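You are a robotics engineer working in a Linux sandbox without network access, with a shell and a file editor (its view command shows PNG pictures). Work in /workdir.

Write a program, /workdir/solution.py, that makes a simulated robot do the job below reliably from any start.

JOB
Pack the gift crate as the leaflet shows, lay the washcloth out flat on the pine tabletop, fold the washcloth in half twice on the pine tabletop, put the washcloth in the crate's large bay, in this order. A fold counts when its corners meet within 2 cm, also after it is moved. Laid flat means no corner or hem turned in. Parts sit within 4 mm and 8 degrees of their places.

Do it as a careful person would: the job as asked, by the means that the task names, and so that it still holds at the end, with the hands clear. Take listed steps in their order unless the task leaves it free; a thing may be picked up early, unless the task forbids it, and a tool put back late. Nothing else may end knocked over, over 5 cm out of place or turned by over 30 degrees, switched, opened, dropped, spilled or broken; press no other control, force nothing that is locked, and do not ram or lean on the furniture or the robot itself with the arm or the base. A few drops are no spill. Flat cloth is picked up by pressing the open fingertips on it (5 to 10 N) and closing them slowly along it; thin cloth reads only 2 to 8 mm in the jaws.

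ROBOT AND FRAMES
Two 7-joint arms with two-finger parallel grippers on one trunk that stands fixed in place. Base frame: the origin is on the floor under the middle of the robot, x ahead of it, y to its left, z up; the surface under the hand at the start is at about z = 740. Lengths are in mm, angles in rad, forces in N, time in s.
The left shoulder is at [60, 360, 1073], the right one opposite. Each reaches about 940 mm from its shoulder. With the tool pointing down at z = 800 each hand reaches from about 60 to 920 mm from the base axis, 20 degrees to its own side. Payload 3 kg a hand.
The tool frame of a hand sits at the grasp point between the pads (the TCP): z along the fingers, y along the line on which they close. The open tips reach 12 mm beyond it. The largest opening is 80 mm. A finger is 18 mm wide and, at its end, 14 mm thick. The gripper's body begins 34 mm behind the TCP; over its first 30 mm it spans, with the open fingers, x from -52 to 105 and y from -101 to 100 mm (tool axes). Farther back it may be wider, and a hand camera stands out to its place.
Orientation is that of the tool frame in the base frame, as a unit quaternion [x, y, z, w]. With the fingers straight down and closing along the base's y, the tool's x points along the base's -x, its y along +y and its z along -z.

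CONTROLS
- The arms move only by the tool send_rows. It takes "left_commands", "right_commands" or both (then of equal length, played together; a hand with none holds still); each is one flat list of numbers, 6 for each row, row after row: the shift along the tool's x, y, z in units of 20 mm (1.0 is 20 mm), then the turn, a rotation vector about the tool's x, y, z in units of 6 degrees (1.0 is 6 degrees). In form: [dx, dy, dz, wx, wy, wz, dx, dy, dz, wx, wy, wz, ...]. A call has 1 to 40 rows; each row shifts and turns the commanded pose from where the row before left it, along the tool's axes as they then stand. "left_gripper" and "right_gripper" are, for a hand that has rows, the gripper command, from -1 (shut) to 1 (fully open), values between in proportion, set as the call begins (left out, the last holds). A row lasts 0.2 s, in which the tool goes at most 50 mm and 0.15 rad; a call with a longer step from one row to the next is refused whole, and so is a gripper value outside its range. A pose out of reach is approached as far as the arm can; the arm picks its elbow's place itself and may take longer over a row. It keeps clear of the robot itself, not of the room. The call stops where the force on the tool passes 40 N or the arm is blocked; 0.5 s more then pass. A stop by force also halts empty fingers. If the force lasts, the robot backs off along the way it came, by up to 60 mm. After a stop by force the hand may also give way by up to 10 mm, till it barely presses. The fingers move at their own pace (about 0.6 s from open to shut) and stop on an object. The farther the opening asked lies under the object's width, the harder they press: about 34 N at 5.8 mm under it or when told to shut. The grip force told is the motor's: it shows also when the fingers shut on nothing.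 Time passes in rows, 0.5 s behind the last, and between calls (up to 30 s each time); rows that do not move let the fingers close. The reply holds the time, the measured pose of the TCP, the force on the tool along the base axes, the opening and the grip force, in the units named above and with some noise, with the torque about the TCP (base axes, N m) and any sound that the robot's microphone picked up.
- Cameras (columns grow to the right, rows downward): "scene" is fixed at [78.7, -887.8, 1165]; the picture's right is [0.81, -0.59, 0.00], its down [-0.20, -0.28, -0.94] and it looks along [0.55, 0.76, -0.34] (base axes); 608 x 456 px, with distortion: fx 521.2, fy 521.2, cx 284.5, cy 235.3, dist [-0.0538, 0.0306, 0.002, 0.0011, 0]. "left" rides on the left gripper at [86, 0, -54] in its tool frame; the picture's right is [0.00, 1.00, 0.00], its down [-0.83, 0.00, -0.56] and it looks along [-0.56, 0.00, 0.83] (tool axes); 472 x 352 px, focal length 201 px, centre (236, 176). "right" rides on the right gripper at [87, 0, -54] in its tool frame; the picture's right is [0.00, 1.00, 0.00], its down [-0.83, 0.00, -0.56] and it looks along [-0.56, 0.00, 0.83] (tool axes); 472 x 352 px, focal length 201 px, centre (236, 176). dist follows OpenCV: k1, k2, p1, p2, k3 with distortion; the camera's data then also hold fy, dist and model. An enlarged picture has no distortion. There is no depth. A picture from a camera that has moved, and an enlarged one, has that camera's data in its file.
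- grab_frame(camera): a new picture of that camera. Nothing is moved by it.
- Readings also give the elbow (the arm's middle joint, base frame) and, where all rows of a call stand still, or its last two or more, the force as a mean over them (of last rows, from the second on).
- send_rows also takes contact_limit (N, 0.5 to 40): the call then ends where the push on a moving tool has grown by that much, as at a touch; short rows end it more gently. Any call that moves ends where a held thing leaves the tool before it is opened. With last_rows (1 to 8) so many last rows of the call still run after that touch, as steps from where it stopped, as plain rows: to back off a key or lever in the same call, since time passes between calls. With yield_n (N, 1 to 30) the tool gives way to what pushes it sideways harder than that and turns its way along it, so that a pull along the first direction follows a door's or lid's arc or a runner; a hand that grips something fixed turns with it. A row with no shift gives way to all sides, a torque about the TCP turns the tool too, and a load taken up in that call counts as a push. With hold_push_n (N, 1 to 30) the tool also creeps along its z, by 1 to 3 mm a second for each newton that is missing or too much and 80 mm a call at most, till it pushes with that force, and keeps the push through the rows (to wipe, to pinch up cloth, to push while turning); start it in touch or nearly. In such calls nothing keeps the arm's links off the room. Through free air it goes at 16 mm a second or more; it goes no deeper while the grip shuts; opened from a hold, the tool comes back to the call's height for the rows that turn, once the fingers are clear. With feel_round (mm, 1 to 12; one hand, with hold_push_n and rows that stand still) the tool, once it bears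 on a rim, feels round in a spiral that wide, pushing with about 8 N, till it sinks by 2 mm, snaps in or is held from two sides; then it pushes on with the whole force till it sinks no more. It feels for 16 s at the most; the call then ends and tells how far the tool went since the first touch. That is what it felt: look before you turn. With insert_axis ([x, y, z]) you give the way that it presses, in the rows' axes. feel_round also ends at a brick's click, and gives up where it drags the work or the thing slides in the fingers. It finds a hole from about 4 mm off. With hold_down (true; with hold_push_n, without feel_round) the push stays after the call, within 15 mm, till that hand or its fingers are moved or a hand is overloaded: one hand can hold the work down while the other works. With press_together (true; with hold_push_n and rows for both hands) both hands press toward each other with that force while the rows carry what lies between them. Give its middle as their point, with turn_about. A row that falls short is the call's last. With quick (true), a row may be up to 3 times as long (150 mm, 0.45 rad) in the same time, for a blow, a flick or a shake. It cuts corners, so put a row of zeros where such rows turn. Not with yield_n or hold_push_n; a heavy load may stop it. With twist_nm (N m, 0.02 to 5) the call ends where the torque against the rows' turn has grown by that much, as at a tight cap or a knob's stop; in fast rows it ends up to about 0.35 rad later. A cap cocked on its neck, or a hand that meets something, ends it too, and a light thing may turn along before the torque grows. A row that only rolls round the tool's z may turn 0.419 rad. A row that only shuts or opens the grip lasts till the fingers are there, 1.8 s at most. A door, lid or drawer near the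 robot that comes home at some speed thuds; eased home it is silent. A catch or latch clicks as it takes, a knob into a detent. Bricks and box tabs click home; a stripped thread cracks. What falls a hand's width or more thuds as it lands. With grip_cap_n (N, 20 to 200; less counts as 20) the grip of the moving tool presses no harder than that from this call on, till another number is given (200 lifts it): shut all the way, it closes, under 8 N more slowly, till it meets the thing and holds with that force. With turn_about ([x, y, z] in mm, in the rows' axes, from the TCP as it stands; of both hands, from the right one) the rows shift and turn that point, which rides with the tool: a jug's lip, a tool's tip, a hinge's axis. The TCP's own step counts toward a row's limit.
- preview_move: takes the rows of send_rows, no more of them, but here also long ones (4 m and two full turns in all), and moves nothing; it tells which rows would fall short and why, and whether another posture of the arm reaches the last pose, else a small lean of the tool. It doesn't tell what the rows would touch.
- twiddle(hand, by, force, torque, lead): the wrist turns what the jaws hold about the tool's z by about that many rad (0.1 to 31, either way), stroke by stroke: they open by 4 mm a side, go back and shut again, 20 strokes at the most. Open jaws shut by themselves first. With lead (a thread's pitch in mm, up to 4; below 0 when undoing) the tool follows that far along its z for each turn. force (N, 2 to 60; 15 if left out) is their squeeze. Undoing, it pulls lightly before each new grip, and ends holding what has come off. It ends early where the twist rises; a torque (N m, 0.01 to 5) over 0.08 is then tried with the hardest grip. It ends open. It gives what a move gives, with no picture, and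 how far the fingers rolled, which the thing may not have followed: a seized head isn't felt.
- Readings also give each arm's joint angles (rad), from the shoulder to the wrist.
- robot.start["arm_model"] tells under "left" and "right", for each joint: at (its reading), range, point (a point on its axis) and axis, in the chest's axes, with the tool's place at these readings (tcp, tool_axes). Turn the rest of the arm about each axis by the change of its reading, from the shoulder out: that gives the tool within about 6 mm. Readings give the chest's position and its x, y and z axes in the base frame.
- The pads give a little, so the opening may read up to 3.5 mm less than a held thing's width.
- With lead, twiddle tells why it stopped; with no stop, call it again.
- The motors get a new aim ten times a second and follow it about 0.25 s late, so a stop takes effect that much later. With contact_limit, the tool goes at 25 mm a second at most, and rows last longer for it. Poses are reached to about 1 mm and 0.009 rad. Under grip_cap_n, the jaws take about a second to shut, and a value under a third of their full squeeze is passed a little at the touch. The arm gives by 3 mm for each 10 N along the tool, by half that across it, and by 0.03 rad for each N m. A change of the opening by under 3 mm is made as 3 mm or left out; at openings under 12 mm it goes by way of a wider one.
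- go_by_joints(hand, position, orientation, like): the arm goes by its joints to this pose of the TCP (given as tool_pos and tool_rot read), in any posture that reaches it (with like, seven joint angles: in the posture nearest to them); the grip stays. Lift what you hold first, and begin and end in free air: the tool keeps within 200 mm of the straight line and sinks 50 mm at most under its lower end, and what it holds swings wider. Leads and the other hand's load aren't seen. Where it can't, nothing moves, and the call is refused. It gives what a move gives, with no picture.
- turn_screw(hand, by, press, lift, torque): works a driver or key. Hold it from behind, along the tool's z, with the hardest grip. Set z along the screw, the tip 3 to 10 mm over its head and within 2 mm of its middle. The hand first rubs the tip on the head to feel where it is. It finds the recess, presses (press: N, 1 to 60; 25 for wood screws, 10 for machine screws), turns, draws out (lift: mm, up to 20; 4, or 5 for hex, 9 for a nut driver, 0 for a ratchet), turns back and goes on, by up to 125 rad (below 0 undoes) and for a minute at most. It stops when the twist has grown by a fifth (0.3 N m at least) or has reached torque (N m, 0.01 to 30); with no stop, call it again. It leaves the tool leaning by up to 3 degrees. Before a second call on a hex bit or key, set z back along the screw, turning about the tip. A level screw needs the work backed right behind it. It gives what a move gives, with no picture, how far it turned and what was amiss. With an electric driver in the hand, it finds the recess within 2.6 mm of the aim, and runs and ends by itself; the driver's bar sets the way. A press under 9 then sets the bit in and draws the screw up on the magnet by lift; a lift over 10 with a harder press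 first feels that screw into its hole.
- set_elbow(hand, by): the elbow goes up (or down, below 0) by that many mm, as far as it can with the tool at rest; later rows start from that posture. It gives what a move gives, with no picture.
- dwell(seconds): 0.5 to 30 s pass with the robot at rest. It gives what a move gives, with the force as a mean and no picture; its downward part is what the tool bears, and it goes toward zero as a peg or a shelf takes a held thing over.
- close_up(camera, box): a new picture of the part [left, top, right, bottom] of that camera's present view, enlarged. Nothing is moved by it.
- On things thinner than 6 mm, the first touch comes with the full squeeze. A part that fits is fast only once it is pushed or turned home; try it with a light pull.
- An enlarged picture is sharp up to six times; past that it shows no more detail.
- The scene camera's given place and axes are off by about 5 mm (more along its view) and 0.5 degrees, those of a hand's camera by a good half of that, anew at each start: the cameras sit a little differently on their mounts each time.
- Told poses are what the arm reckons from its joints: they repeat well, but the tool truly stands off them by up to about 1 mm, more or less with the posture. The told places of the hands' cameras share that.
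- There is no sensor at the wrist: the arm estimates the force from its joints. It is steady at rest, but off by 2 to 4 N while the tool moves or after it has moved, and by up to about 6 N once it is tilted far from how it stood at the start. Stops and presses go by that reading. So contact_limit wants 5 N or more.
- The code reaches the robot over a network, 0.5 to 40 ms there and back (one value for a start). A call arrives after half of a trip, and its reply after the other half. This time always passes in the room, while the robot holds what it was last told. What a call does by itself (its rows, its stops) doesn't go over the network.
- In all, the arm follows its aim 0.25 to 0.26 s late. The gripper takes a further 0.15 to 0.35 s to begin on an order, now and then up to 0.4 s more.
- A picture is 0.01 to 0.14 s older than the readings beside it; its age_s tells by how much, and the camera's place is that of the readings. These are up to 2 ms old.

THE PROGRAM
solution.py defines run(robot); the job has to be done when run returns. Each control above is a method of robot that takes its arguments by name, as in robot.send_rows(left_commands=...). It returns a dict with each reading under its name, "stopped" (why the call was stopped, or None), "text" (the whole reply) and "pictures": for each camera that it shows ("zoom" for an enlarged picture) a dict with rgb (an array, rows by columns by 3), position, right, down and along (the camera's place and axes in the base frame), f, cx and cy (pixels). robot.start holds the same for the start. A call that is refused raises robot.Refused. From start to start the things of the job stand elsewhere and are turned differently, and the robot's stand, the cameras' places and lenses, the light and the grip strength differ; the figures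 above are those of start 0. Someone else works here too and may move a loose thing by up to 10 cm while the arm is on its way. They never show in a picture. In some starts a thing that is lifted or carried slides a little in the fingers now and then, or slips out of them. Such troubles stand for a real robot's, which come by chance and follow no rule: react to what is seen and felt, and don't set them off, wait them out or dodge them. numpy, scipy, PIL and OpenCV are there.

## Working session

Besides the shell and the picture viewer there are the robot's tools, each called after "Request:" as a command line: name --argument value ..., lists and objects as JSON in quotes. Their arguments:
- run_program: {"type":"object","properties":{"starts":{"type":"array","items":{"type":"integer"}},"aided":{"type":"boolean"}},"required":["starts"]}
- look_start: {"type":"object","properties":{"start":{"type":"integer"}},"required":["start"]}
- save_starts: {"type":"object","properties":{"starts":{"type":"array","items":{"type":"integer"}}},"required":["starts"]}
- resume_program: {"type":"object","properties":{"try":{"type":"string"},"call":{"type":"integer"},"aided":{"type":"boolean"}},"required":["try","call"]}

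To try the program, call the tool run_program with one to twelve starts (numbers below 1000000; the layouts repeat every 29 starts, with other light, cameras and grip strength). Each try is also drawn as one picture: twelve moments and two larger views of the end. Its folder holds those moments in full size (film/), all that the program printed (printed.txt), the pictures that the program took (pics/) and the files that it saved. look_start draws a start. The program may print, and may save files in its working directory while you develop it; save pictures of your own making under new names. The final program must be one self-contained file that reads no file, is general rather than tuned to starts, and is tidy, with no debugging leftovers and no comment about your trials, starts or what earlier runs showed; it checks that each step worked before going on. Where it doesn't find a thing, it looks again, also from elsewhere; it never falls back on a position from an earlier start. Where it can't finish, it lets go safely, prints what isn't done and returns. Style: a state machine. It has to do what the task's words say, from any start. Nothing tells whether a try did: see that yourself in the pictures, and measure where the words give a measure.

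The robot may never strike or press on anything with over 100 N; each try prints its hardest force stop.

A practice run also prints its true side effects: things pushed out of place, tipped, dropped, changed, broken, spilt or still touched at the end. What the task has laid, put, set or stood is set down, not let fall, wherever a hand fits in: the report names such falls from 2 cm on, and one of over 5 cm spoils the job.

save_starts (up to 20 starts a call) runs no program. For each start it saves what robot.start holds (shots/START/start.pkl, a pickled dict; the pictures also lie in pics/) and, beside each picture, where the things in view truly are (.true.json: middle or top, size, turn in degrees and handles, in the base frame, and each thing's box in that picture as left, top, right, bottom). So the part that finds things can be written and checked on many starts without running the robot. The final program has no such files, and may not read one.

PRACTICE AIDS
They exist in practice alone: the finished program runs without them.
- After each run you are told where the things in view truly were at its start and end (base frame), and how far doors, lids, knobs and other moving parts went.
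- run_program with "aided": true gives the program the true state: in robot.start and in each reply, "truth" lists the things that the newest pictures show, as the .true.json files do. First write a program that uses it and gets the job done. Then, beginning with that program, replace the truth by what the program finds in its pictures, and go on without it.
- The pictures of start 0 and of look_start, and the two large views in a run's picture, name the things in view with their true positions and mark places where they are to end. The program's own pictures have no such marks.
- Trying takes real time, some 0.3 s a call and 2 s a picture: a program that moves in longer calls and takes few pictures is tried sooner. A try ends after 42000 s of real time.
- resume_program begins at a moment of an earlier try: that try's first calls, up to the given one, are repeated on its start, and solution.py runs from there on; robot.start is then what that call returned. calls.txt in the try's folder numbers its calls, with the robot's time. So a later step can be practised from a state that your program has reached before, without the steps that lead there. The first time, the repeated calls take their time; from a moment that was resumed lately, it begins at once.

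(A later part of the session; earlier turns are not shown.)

View /workdir/tmp/a.png

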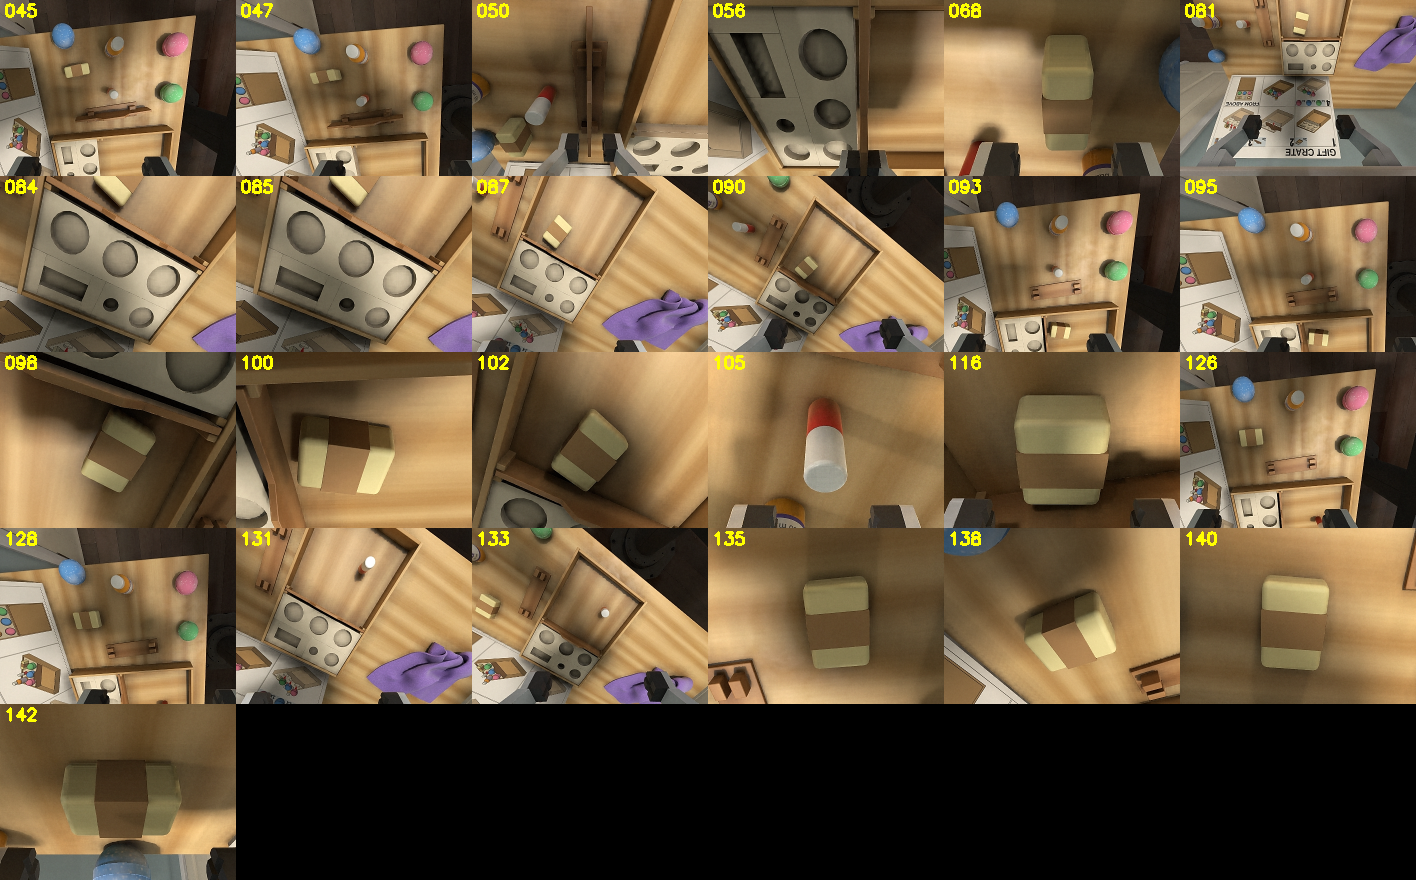

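```bash
cd /workdir && ls && wc -l src/*
```

```text
build.sh
dev
mont.py
pics
runs
shots
show.py
solution.py
src
start0
tmp
tr.py
   317 src/a_base.py
   222 src/b_see.py
   470 src/c_things.py
   101 src/d_plan.py
   247 src/e_scene.py
   245 src/f_pack.py
   149 src/g_shape.py
   416 src/h_cloth.py
   173 src/i_job.py
  2340 total
```

```bash
cd /workdir && cat src/d_plan.py
```

```text
# ---------------------------------------------------------------- planning grips and ways

def grip_pose(part, spot, yaw, pitch):
    along = part.grip_along * abs(heading(yaw - spot[2])[0])
    return Pose(placed((along, 0, part.grip_height), spot), yaw, heading(yaw) * pitch)


Grip = collections.namedtuple("Grip", "cost pose gap")


def grips_at(hand, part, spot, bodies, plays=(16.0, 7.0), pitches=None, grips=None):
    """The grips that fit at a spot, by pitch and width. The jaws open wider by the first play that fits."""
    bodies = [body for body in bodies if body.distance(at(spot, 30.0)) < 240.0]
    found = {}
    for pitch, (turn, width, cost) in itertools.product(pitches or part.pitches, grips or part.grips):
        for yaw in allowed_yaws(hand, spot, spot[2] + turn, margin=max(14.0, abs(pitch) - 30)):
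            pose = grip_pose(part, spot, yaw, pitch)
            spare = min(reach_left(hand, pose), reach_left(hand, pose.shifted(UP * 90)))
            for play in plays if spare >= 0 else ():
                skin = Gripper.skin(width + play, play)
                room = np.min(clearance(pose.place(skin), bodies) / np.where(skin[:, 2] > -34, 1.0, 2.5))
                if room > 0.5:
                    risk = 30 * np.exp(-room / 2.5) + 6 * np.exp(-spare / 8) + 1.5 * (plays[0] - play)
                    total = cost + risk + abs(pitch) / 10
                    found.setdefault((pitch, width), []).append(Grip(total, pose, width + play))
                    break
    return found


class Transfer:
    """How one hand takes a part and how it leaves it; the last transfer of a part brings it to its seat."""
    SEAT_PLAY = 5.0
    HAND_COSTS = {"right": 0.0, "left": 6.0}

    def __init__(self, hand, part, goal, kind, take, leave, final=False):
        self.hand, self.part, self.start, self.goal, self.final = hand, part, part.spot, goal, final
        self.pitch, self.width = kind
        self.take, self.take_gap, self.leave, self.leave_gap = take.pose, take.gap, leave.pose, leave.gap
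        self.cost = self.HAND_COSTS[hand] + take.cost + leave.cost + abs(self.take.yaw - self.leave.yaw) / 90

    @classmethod
    def level(cls, part, spots, bodies, final=False):
        """The ways of bringing a part to one of the spots as it stands or lies."""
        snug = {"plays": [cls.SEAT_PLAY]} if final else {}
        for hand in HANDS:
            takes = grips_at(hand, part, part.spot, bodies)
            for spot in spots if takes else ():
                leaves = grips_at(hand, part, spot, bodies, pitches={pitch for pitch, _ in takes}, **snug)
                for kind in takes.keys() & leaves.keys():
                    for take, leave in itertools.product(takes[kind], leaves[kind]):
                        turn = leave.pose.yaw - take.pose.yaw
                        if part is part.upright or abs(wrap(turn - spot[2] + part.spot[2])) < 1:
                            yield cls(hand, part, spot, kind, take, leave, final)

    @classmethod
    def righting(cls, toppled, start, spots, bodies, tilt=0.0):
        """The ways of leaving a toppled part at this tilt on one of the spots, by a turn about the jaws' line."""
        part = toppled.upright
        for hand, (turn, width, _) in itertools.product(HANDS, toppled.grips[:2]):
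            sense, round_about = (-1 if turn else 1), [(yaw, width, 0.0) for yaw in range(0, 360, 20)]
            takes = grips_at(hand, toppled, start, bodies, grips=[(turn, width, 0.0)])
            turns = [(kind, pitch, short) for kind in takes for pitch in range(-85, 50, 5)
                     if -3 < (short := toppled.tilt - tilt - sense * (pitch - kind[0])) < (3 if tilt else part.steady)]
            for spot in spots if turns else ():
                leaves = grips_at(hand, part, spot, bodies, pitches={pitch for _, pitch, _ in turns}, grips=round_about)
                for kind, pitch, short in turns:
                    for take, leave in itertools.product(takes[kind], leaves.get((pitch, width), ())):
                        yield cls(hand, toppled, spot, kind, take,
                                  leave._replace(cost=leave.cost + 8 * abs(short) / part.steady))


class Hold:
    """How a part sits in a hand: its own frame in the tool's."""

    def __init__(self, rot, pos):
        self.rot, self.pos = rot, pos

    @classmethod
    def of(cls, spot, pose):
        return cls(pose.rot.T @ about_z(spot[2]), pose.rot.T @ (at(spot, spot[3]) - pose.pos))

    def in_tool(self, points):
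        return np.asarray(points, float) @ self.rot.T + self.pos

    def pose_for(self, spot, yaw_near):
        """The tool pose that stands the part upright at the spot."""
        rot = about_z(spot[2]) @ self.rot.T
        return Pose.from_matrix(at(spot, spot[3]) - rot @ self.pos, rot, yaw_near)


def route(start, goal, skin, bodies, room=14.0):
    """Waypoints that go up, across at the lowest height that leaves room, and down."""
    ends = [start.pos[2] - TABLE_Z, goal.pos[2] - TABLE_Z]
    count = int(np.linalg.norm(goal.pos - start.pos) / 12 + abs(goal.yaw - start.yaw) / 7) + 2
    for height in np.arange(min(ends), max(max(ends), 300.0) + 20.0, 20.0):
        a, b = start.raised_to(max(height, ends[0])), goal.raised_to(max(height, ends[1]))
        if all(clearance(a.toward(b, share).place(skin), bodies).min() > room for share in np.linspace(0, 1, count)):
            break
    return [a] * bool(height > ends[0]) + [b] * bool(height > ends[1]) + [goal]
```

```bash
cd /workdir && cat src/e_scene.py
```

```text
# ---------------------------------------------------------------- what is known of the table

Sign = collections.namedtuple("Sign", "sure weight spot posture")       # of a part; from 1 on it is beyond doubt


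class Scene:
    """What has been seen so far, and the moves that keep clear of it."""
    REST_POSES = {"left": Pose(at((450, 380), 320), 0, (-14, 0)), "right": Pose(at((420, -560), 300), 20)}
    LOOKOUTS = (620, -120), (690, -20), (540, -220), (690, -260), (540, 20)
    CLOSE = 190.0       # from how far a close look is taken

    def __init__(self, arms):
        self.arms, self.parts = arms, leaflet_parts()
        self.crate = Crate(self.parts)
        self.table = self.leaflet = None
        self.rest = []      # on which the divider stood
        self.white = {hand: np.zeros(3) for hand in HANDS}
        self.calibrated = set()

    def loose(self, but=None):
        return [part for part in self.parts
                if not part.packed and part.spot is not None and but not in (part, part.posture)]

    def fixtures(self):
        found = [body for body in (self.table, self.leaflet, *self.rest) if body]
        return found if self.crate.spot is None else found + self.crate.solids() + self.crate.contents()

    def bodies(self, but=None):
        return self.fixtures() + [solid for part in self.loose(but) for solid in part.posture.solids(part.spot)]

    def screens(self, hand, but=None):
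        """What may hide an edge from a hand's camera."""
        return ([Gripper(self.arms.pose(hand), self.arms.gap(hand))] + self.crate.contents(but)
                + [solid for part in self.loose(but) for solid in part.posture.solids(part.spot)])

    def travel(self, hand, goal, load=(), **options):
        """Take a hand, and the points of its load, to a pose over everything that is in the way."""
        skin = np.vstack([Gripper.skin(round(self.arms.gap(hand))), np.reshape(load, (-1, 3))])
        bodies = self.bodies(but=options.pop("but", None))
        for _ in range(4):      # the arm may fall a little short on the way and still reach the goal
            way = route(self.arms.pose(hand), goal, skin, bodies) if bodies else [goal]
            stopped = self.arms.move({hand: way}, **options)
            if stopped != "out of reach":
                break
        if stopped:
            raise Trouble(f"the {hand} hand was stopped on its way: {stopped}")

    def park(self, hand):
        if np.linalg.norm(self.arms.pose(hand).pos - self.REST_POSES[hand].pos) > 20:
            self.travel(hand, self.REST_POSES[hand])
            self.arms.relax(hand)

    def viewpoint(self, hand, target, turn, distance, pitch):
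        """The pose from which to look at the target; `turn` is the hand's yaw from the direction of its arm."""
        yaw = bearing(target - SHOULDER[hand]) + (turn if hand == "right" else -turn)
        return viewing_pose(hand, target, yaw, distance, pitch)

    def view_of(self, hand, points, turn, distance, pitch=0.0, aside=(0.0, 0.0)):
        """Go and take a picture of the points."""
        self.park(other(hand))
        self.travel(hand, self.viewpoint(hand, np.mean(points, 0) + np.r_[aside, 0.0], turn, distance, pitch),
                    gap=80, rest=1)
        return self.arms.look(hand, points)

    def find_crate(self, attempt):
        """Look over the table from one place after another until the insert shows; once known, it does not go far."""
        grid = Grid((330, -480), (960, 380), 2.0)
        near = not self.calibrated or np.linalg.norm(grid.xy - self.crate.spot[:2], axis=-1) < 140
        self.park("left")
        for xy in np.roll(self.LOOKOUTS, -attempt, 0):
            self.travel("right", Pose(at(xy, 340)), gap=80)
            self.arms.relax("right")
            view = self.arms.look("right")
            spot = self.crate.find(view, grid, near)
            if spot is not None:
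                self.crate.spot = spot
                return view
        raise Trouble("the crate is nowhere to be seen")

    def calibrate(self, hand):
        """Learn how the hand's camera sits on its mount, and what white looks like to it."""
        views, screens = [], []
        for turn, distance, aside in ((-30, 220, (-30, 50)), (0, 200, (0, -110)), (90, 220, (-110, 0)),
                                      (180, 200, (-20, 60)), (180, 220, (-30, -100))):
            aside = np.multiply(aside, (1, 1 if hand == "right" else -1))
            views.append(self.view_of(hand, self.crate.insert_hull(), turn, distance, aside=aside))
            screens.append(self.screens(hand))
        spot, mount, share = self.crate.calibrate(views, screens)
        if share < 0.6:
            raise Trouble("the pictures of the crate do not agree")
        seam = placed(strokes([(98, -85, Crate.INSERT), (98, 85, Crate.INSERT)]), spot)
        insert = np.median([view.sample(seam, tones(view)).reshape(-1, 3) for view in views], (0, 1))
        self.white[hand] = insert * [0, 1, 1] + [0.0, -0.05, 0.1]       # the insert is a little warmer than white
        self.crate.spot, self.arms.mount[hand] = spot, mount
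        self.calibrated.add(hand)

    def find_bounds(self, views):
        """The table's edges and the leaflet, from where the pine ends."""
        x, y = self.crate.spot[:2]
        views = views + [self.view_of("right", rectangle((x + 110, y + 20), (200, 200), TABLE_Z), 75, 320)]
        palettes = [colours(view, self.white["right"]) for view in views]

        def edge(low, high, axis, sign, colour="pine", slant=None):
            grid = Grid(low, high, 2.0)
            points = grid.level(0.0)
            if slant:
                points[..., 2] += (points[..., 0] - slant) / Leaflet.SLANT
            shown = mosaic(views, [np.ones_like(palette[colour]) for palette in palettes], points)
            share = mosaic(views, [palette[colour] for palette in palettes], points).sum(1 - axis)
            seen = shown.sum(1 - axis) > 10
            places = np.moveaxis(grid.xy, axis, 0)[seen, 0, axis]
            place, rise = border(places, sign * share[seen] / shown.sum(1 - axis)[seen]) if seen.any() else (0, 0)
            if rise < 0.15:
                raise Trouble("an edge of the table or the leaflet does not show")
            return place

        near = edge((x - 350, y - 300), (x - 120, y + 400), 0, 1)
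        right = edge((near + 20, y - 520), (near + 330, y - 200), 1, 1)
        left = edge((near + 20, y + 300), (near + 450, y + 650), 1, -1)
        foot = edge((x + 90, right + 50), (x + 330, right + 230), 0, -1)
        end = edge((foot + 25, right + 300), (foot + 70, right + 600), 1, -1, "white", foot)
        self.table, self.leaflet = Table(near, right, left), Leaflet(foot, end)

    def sight_left_edge(self, aside):
        """Measure the table's left edge closely, since the fingers will work right beside it."""
        self.travel("left", self.REST_POSES["left"].shifted(aside), gap=80, rest=1)
        self.arms.relax("left")
        line = strokes([at((self.table.near + ahead, self.table.left), -2.0) for ahead in (20, 380)], 10.0)
        view = self.arms.look("left", line[:, 0], 20.0)
        shift, share = fit_outline([(view, tones(view), line)], lambda trial, _, own: own + (0, trial[0], 0),
                                   [0.0], (30, 10, 4, 2), 30.0)
        if share < 0.55:
            raise Trouble("the table's left edge does not show")
        self.table.left += shift[0]

    def sight_crate(self, hand, reach=4.0, load=()):
        """Measure the crate anew from where the hand is; returns whether it stands within `reach` of where it stood."""
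        view = self.arms.look(hand, self.crate.insert_hull())
        spot, share = self.crate.measure(view, lambda part: self.screens(hand, but=part) + list(load), reach)
        if share > 0.45:
            self.crate.spot = spot
        return share > 0.45

    def floors(self, grid, part):
        """The heights at which a loose part may stand, each with where on the grid."""
        points = grid.level(0.0)
        own = own_frame(points, self.crate.spot)[..., :2]
        beside = self.table.holds(grid.xy) & (box_distance(own, Crate.HALF) > 5) & (self.leaflet.distance(points) > 0)
        if isinstance(part, Divider):
            return [(part.REST, beside), (Crate.INSERT + 3, box_distance(own - (96, 0), (45, 70)) < 0)]
        sunk = np.any([box_distance(own - middle, half, rounding) < 9 - min(part.half)
                       for middle, half, rounding in self.crate.pockets()], 0)
        return [(0.0, beside), (Crate.FLOOR, box_distance(own - Crate.BAY, Crate.BAY_HALF) < -5), (part.seat[3], sunk),
                (Crate.INSERT, (box_distance(own - (98, 0), (60, 98)) < 0) & ~sunk)]

    def free_spots(self, part, in_bay=False, count=8):
        """Spots in the large bay, or on the table to the crate's right, that are far from everything but the part."""
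        table, bay = self.table, placed(np.r_[Crate.BAY, 0.0], self.crate.spot)[:2]
        grid = Grid(bay - 50, bay + 51, 10.0) if in_bay else Grid(
            (table.near + 60, table.right + 60), (self.leaflet.foot, self.crate.spot[1] - Crate.HALF[1]), 10.0)
        room = clearance(grid.level(10.0), [body for body in self.bodies(but=part) if body is not table])
        spots = []
        while len(spots) < count and room.max() > 38:
            xy = grid.xy.reshape(-1, 2)[np.argmax(room)]
            room[np.linalg.norm(grid.xy - xy, axis=-1) < 45] = 0
            spots.append(np.r_[xy, self.crate.spot[2], Crate.FLOOR * in_bay])
        return spots

    def nearer_hand(self, xy):
        return "left" if xy[1] > self.crate.spot[1] + Crate.HALF[1] else "right"

    def survey(self, beside=-245.0):
        """Two pictures of the table to one side of the crate, what colours they show, and the grid that they cover."""
        middle = self.crate.spot[:2] + (-20, beside)
        hand = self.nearer_hand(middle)
        area = np.vstack([rectangle(middle, (215, 135), TABLE_Z + up) for up in (0, 50)])
        views = [self.view_of(hand, area, 80 * (beside < 0), 340, -15, (aside, 0)) for aside in (60, -70)]
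        palettes = [colours(view, self.white[hand]) for view in views]
        return views, palettes, Grid(middle - (290, 200), middle + (290, 200), 2.0)

    def search(self, part, postures, views, palettes, grid):
        """The best sign of the part on the grid, in any of these postures."""
        far = 0.0 if part.spot is None else np.linalg.norm(grid.xy - part.spot[:2], axis=-1)
        signs = [Sign(0.0, 0.0, None, part)]
        for posture, (floor, allowed) in itertools.product(postures, self.floors(grid, part)):
            score, spot = posture.find(views, palettes, grid, floor, allowed * (1 - 0.35 * ramp(far, 110, 150)))
            if score > 0.6:
                spot, share = posture.measure(views, spot)
                signs.append(Sign(min(score, share / posture.sure_share), score * share, spot, posture))
        return max(signs, key=lambda sign: sign.weight)

    def find_parts(self):
        """Look for the loose parts to the crate's right, in it and to its left, till all are found beyond doubt."""
        best = {part: Sign(0.0, 0.0, None, part) for part in self.parts if not part.packed}
        last = next(iter(best)).spot
        for beside in sorted((-245.0, 0.0, 240.0),
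                             key=lambda y: y if last is None else abs(self.crate.spot[1] + y - last[1])):
            pictures = self.survey(beside)
            for part in [part for part in best if best[part].sure < 1]:
                sign = self.search(part, [part] if part.spot is None else part.postures(), *pictures)
                best[part] = max(best[part], sign, key=lambda sign: sign.sure)
            if all(sign.sure >= 1 for sign in best.values()):
                break
        for part, sign in best.items():
            if sign.sure < 0.6:
                raise Trouble(f"the {part.name} is nowhere to be seen")
            part.upset |= part.spot is not None and np.linalg.norm((sign.spot - part.spot)[:2]) > 6
            if part.upset or part.spot is None:
                part.spot, part.posture = sign.spot, sign.posture
        for part in best:
            if part.upset and not isinstance(part, Divider):
                self.examine(part)
            part.upset = False

    def examine(self, part):
        """Look closely at a part that may have fallen over, to learn how it stands or lies."""
        hand, reach = self.nearer_hand(part.spot), part.posture.radius + 12
        area = np.vstack([placed(rectangle((0, 0), (reach, reach), up), part.spot) for up in (0, part.posture.height)])
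        views = [self.view_of(hand, area, turn, self.CLOSE, pitch) for turn, pitch in ((170, 0), (60, 25), (0, 0))]
        palettes = [colours(view, self.white[hand]) for view in views]
        grid = Grid(part.spot[:2] - reach - 20, part.spot[:2] + reach + 20, 2.0)
        sign = self.search(part, part.postures(), views, palettes, grid)
        if sign.sure < 0.6:
            raise Trouble(f"the {part.name} does not show from near by")
        part.spot, part.posture = sign.spot, sign.posture
        if isinstance(part, Ball):
            self.examine_ball(part, hand, area, views)

    def examine_ball(self, ball, hand, area, views):
        """Its band tells its axis, and seen along the band its flat foot shows in the outline."""
        def slant(stance):
            pose = self.viewpoint(hand, area.mean(0), stance[0], self.CLOSE, stance[1])
            free = clearance(pose.place(Gripper.skin(80)), self.bodies()).min() > 14 and reach_left(hand, pose) > 0
            return abs(unit(pose.place(CAMERA) - middle) @ axis) if free else 1.0

        middle = placed(UP * ball.DOME, ball.spot)
        middle, _ = ball.fit_body(views, middle, ball.band_axis(views, middle))
        axis = ball.band_axis(views, middle)
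        if axis[2] < np.cos(np.radians(ball.steady)):
            turn, pitch = min(itertools.product(range(-90, 181, 15), (0, 10, 20, 30)), key=slant)
            side = self.view_of(hand, area, turn, self.CLOSE, pitch)
            axis = max((axis, -axis), key=lambda way: ball.fit_body([side], middle, way)[1])
            middle, _ = ball.fit_body(views + [side], middle, axis)
            ball.posture = ToppledBall(ball, np.degrees(np.arccos(axis[2])))
            ball.spot = np.r_[middle[:2], bearing(axis), ball.spot[3]]
```

```bash
cd /workdir && cat src/f_pack.py
```

```text
# ---------------------------------------------------------------- packing the crate

class Packer:
    """The steps that bring one part after another to its seat."""
    GRIP_N, SQUEEZE = 30, 6.5       # jaws told to shut all the way would shoot a slipping ball off
    SEARCH = [np.zeros(2)] * 2 + [radius * heading(angle) for radius, step in ((1.3, 90), (2.5, 45))
                                  for angle in range(0, 360, step)]
    WIGGLE = 3.2                    # how far an end of the divider may be off its slot

    def __init__(self, scene):
        self.scene, self.arms, self.crate = scene, scene.arms, scene.crate
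        self.move = self.hold = None
        self.first_gap = 0.0    # of the jaws, as they took the part
        self.doubted = None     # the part for whose sake the crate was last looked for anew

    def next_part(self):
        return next((part for part in self.scene.parts if not part.packed), None)

    def ways(self, part):
        """Kinds of transfer that bring the part nearer to its seat, from the most direct to the most roundabout."""
        scene, posture = self.scene, part.posture
        bodies = scene.bodies(but=part)
        if posture is part:
            spots = [spot for spot in scene.free_spots(part, True, 1) if np.linalg.norm((spot - part.spot)[:2]) > 15]
            direct = Transfer.level(part, [self.crate.spot_of(part.seat)], bodies, final=True)
            aside = Transfer.level(part, spots or scene.free_spots(part, False, 2), bodies)
            yield from (aside, direct) if part.may_lean(part.spot) else (direct, aside)
        else:
            free = scene.free_spots(part)
            yield Transfer.righting(posture, part.spot, free, bodies)
            if part.reversible:
                part.spot = part.spot + (0, 0, 180, 0)
                yield Transfer.righting(posture, part.spot, free, bodies)
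            tilt = 90.0 * (posture.tilt > 100)
            if tilt:
                yield Transfer.righting(posture, part.spot, free[:3], bodies, tilt)
            turned = (spot + (0, 0, yaw, 0) for spot in free for yaw in (90, 270, 0, 180))
            handy = (spot for spot in turned if any(Transfer.righting(posture, spot, [spot], bodies, tilt)))
            yield Transfer.level(posture, list(itertools.islice(handy, 4)), bodies)
        if any(grips_at(hand, posture, part.spot, scene.fixtures()) for hand in HANDS):
            for neighbour in sorted(scene.loose(but=part),
                                    key=lambda thing: np.linalg.norm((thing.spot - part.spot)[:2])):
                if neighbour.spot[3] == 0:
                    yield Transfer.level(neighbour.posture, scene.free_spots(neighbour, True)[-3:],
                                         scene.bodies(but=neighbour))

    def plan(self):
        """Choose the next transfer, if there is one."""
        choices = (min(ways, key=lambda way: way.cost, default=None) for ways in self.ways(self.next_part()))
        self.move = next(filter(None, choices), None)
        return self.move

    def nudge(self):
        """Press the shut fingers on the next part and draw it out of a place where no grip fits."""
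        part, scene = self.next_part(), self.scene
        hand, bodies = scene.nearer_hand(part.spot), scene.bodies(but=part)
        top, skin = placed(UP * part.posture.height, part.spot), Gripper.skin(0)
        hull = placed(part.posture.hull() * (1, 1, 0) + UP * 14, part.spot)
        walls = [body for body in bodies if body.distance(at(part.spot, part.spot[3])) > 1]
        way = max((np.r_[30 * heading(angle), 0.0] for angle in range(0, 360, 15)),
                  key=lambda way: clearance(hull + way, walls).min() - 99 * (~scene.table.holds(hull + 2 * way)).any())
        poses = [leaned_to_reach(hand, Pose(top + UP * TIP - way / 4, yaw, heading(yaw) * pitch))
                 for yaw in allowed_yaws(hand, top, bearing(way), 30) for pitch in (0, -20)]

        def room(pose):
            return min(clearance(pose.shifted(way * share).place(skin), bodies).min() for share in (0, 0.5, 1))

        def merit(pose):
            return min(room(pose), 3) + abs(pose.rot[:, 1] @ unit(way)) - np.linalg.norm(pose.lean) / 20

        press = max(poses, key=merit)
        if room(press) < 0.5:
            raise Trouble(f"no finger fits to the {part.name}")
        scene.park(other(hand))
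        scene.travel(hand, press.shifted(UP * 20), gap=0)
        part.upset = True
        if self.arms.move({hand: press.shifted(UP * -10)}, step=3, contact_limit=6):
            press = self.arms.pose(hand).shifted(UP * -3.5)
            self.arms.move({hand: [press, press.shifted(way)]}, step=4)
        self.arms.move({hand: self.arms.pose(hand).shifted(UP * 50)}, step=15)

    def sight_part(self):
        """Measure the part anew from just above it."""
        part, hand = self.move.part, self.move.hand
        view = self.arms.look(hand, placed(part.hull(15.0), part.spot))
        spot, share = part.measure([view], part.spot, self.scene.screens(hand, but=part), (7.0, 4.0, 2.0, 1.2))
        moved = np.linalg.norm(spot[:2] - part.spot[:2]) + abs(spot[2] - part.spot[2]) / 3
        palette = colours(view, self.scene.white[hand])
        if moved > 8 or share < 0.8 * part.sure_share or part.shows_at(view, palette, spot) < 0.25:
            raise Trouble(f"the {part.name} is not where it was")
        part.spot = spot

    def take_pose(self):
        move = self.move
        return grip_pose(move.part, move.part.spot, move.take.yaw + move.part.spot[2] - move.start[2], move.pitch)

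    def pick(self):
        part, hand, arms = self.move.part, self.move.hand, self.arms
        self.scene.park(other(hand))
        above = self.take_pose().raised_to(part.spot[3] + part.height + 32)
        self.scene.travel(hand, above, gap=self.move.take_gap, rest=1)
        self.sight_part()
        if isinstance(part, Divider) and part.spot[3] == part.REST:
            self.scene.rest = part.rest()
        take = self.take_pose()
        if arms.move({hand: [take.raised_to(part.spot[3] + part.height + 20), take]}, step=5, contact_limit=9):
            raise Trouble(f"the fingers met something above the {part.name}")
        arms.shut(hand, self.move.width - self.SQUEEZE, self.GRIP_N)
        self.first_gap = arms.gap(hand)
        self.hold = Hold(Hold.of(part.spot, take).rot, Hold.of(part.spot, arms.pose(hand)).pos * [1, 0, 1])
        self.check_grip()
        arms.move({hand: arms.pose(hand).shifted(UP * 22)}, step=11)
        self.check_grip(1.2)

    def holding(self):
        return self.hold is not None and -4.5 < self.arms.gap(self.move.hand) - self.move.width < 3.0

    def check_grip(self, give=np.inf):
        """Jaws that have closed by more than `give` since they took the part have it by their tips only."""
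        if not self.holding() or self.first_gap - self.arms.gap(self.move.hand) > give:
            raise Trouble(f"the {self.move.part.name} is not firmly in the jaws")

    def held(self, points):
        """Points of the held part in the base frame."""
        return self.arms.pose(self.move.hand).place(self.hold.in_tool(points))

    def held_spot(self):
        foot, ahead = self.held([(0, 0, 0), (1, 0, 0)])
        return np.r_[foot[:2], bearing(ahead - foot), foot[2] - TABLE_Z]

    def pose_over(self, spot, height, like):
        """The pose near `like` that holds the part upright over the spot, with its foot at this height."""
        yaw = bearing((like.rot @ self.hold.rot)[:, 0])
        if len(self.move.part.yaws) > 1:
            yaw += wrap(spot[2] - yaw, 180)
        return self.hold.pose_for(np.r_[spot[:2], yaw, height], like.yaw)

    def seat_pose(self, height, offset=(0.0, 0.0)):
        spot = self.crate.spot_of(self.move.part.seat + np.r_[offset, 0.0, 0.0])
        return self.pose_over(spot, height, self.move.leave)

    def carry_to(self, pose):
        part = self.move.part
        self.scene.travel(self.move.hand, pose, self.hold.in_tool(part.hull()), but=part, step=30, rest=1)
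        self.check_grip()

    def carry(self):
        part, hand = self.move.part, self.move.hand
        self.carry_to(self.seat_pose(Crate.RIM + 16))
        self.check_grip(1.4)
        if not self.scene.sight_crate(hand, 5.0, part.solids(self.held_spot())) and part is not self.doubted:
            self.doubted = part
            raise Trouble("the crate does not show where it was")

    def lower(self, pose):
        """Feel down toward the pose; returns how high the part's foot then is."""
        self.arms.move({self.move.hand: pose}, step=3, contact_limit=8)
        return self.held_spot()[3]

    def slanted(self, height, rise, along, right, left):
        """The pose with the divider's right end this high, its left end `rise` higher, each so far off its slot."""
        half, pose = self.move.part.half[0], self.seat_pose(height, (right, along))
        pivot = placed((self.move.part.seat[0] + right, along - half, height), self.crate.spot)
        turn = Rotation.from_rotvec(about_z(self.crate.spot[2]) @ (rise, 0, right - left) / (2 * half)).as_matrix()
        return Pose.from_matrix(pivot + turn @ (pose.pos - pivot), turn @ pose.rot, pose.yaw)

    def ease_in(self):
        """The slots leave the divider a millimetre: wiggle its right end in, move it to the wall, then the left end."""
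        wiggle = itertools.cycle((self.WIGGLE, -self.WIGGLE))
        stops = [(height, 17, 3.0, next(wiggle), 0) for height in np.linspace(45, 33, 8)]
        stops += [(31, 17, along, next(wiggle), 0) for along in np.linspace(2.0, -3.0, 5)] + [(29, 17, -4.0, 0, 0)]
        stops += [(29, rise, -5.0, 0, next(wiggle)) for rise in np.linspace(16, 3, 8)]
        self.arms.move({self.move.hand: self.slanted(48, 17, 3.0, 0, 0)}, step=8)
        if self.arms.move({self.move.hand: [self.slanted(*stop) for stop in stops]}, step=1.3, contact_limit=14):
            raise Trouble("the divider has jammed")
        self.crate.spot = self.crate.spot_of(np.array([0.0, -4.5, 0.0, 0.0]))      # the wall gives way

    def insert(self):
        part, hand, seat = self.move.part, self.move.hand, self.move.part.seat
        hover, offsets = Crate.INSERT + 12, self.SEARCH
        if isinstance(part, Divider):
            self.ease_in()
            hover, offsets = 26.0, self.SEARCH[:2]
        for attempt, offset in enumerate(offsets):
            self.arms.move({hand: self.seat_pose(hover, offset)}, step=8)
            depth = self.lower(self.seat_pose(seat[3] - 6, offset))
            self.check_grip()
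            if not seat[3] - 4 < depth < Crate.INSERT + 11:
                break       # nothing is under it, or something other than the insert
            if depth < seat[3] + (8.5 if attempt else 2):       # it may have slid down in the jaws
                self.release(self.move.leave_gap)
                part.spot, part.packed = self.crate.spot_of(seat), True
                return
            hover = depth + 12
        raise Trouble(f"the {part.name} does not go in")

    def set_down(self):
        """Leave the part at a spot on its way."""
        part, leave = self.move.part, self.move.leave
        self.carry_to(leave.shifted(UP * 22))
        self.lower(leave.shifted(UP * -8))
        self.check_grip()
        if self.arms.pose(self.move.hand).pos[2] > leave.pos[2] + 14:
            raise Trouble(f"something is under the {part.name}")
        self.release(self.move.leave_gap)
        part.spot, part.upright.upset = self.move.goal, part is not part.upright or part.may_lean(self.move.start)

    def release(self, gap):
        hand, top = self.move.hand, self.held(self.move.part.hull())[:, 2].max() - TABLE_Z
        self.arms.wait(hand, gap=max(gap, 13.0))
        self.hold = None
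        self.arms.move({hand: self.arms.pose(hand).raised_to(top + 32)}, step=15)

    def put_back(self):
        """Stand what the hand still holds where it was taken from, and lift the hand clear."""
        if self.move is None:
            return
        part, hand = self.move.part, self.move.hand
        part.upright.upset = True
        try:
            if self.holding():
                self.carry_to(self.pose_over(part.spot, part.spot[3] + 30, self.move.take))
                self.lower(self.pose_over(part.spot, part.spot[3] - 8, self.move.take))
        finally:
            if self.hold is not None:
                if self.holding():
                    self.lower(self.arms.pose(hand).raised_to(part.grip_height - 4))
                part.spot = np.r_[self.held_spot()[:3], part.spot[3]]
                self.release(self.move.width + Transfer.SEAT_PLAY)
            self.move = None

    def review_seats(self):
        """See that the packed parts stand in their pockets; one that does not counts as loose again."""
        scene, crate = self.scene, self.crate
        area = np.vstack([crate.insert_hull(), crate.insert_hull() + UP * 60])
        views = [scene.view_of("right", area, turn, 240) for turn in (170, 20)]
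        scene.sight_crate("right", 7.0)
        palettes = [colours(view, scene.white["right"]) for view in views]
        for part in [part for part in scene.parts if part.packed and type(part) in Crate.POCKETS]:
            seat = crate.spot_of(part.seat)
            _, share = part.measure(views, seat, crate.contents(but=part) + crate.solids(), (3.0, 2.0, 1.2))
            if share < 0.3 or max(part.shows_at(view, palette, seat) for view, palette in zip(views, palettes)) < 0.4:
                part.packed, part.upset = False, True
```

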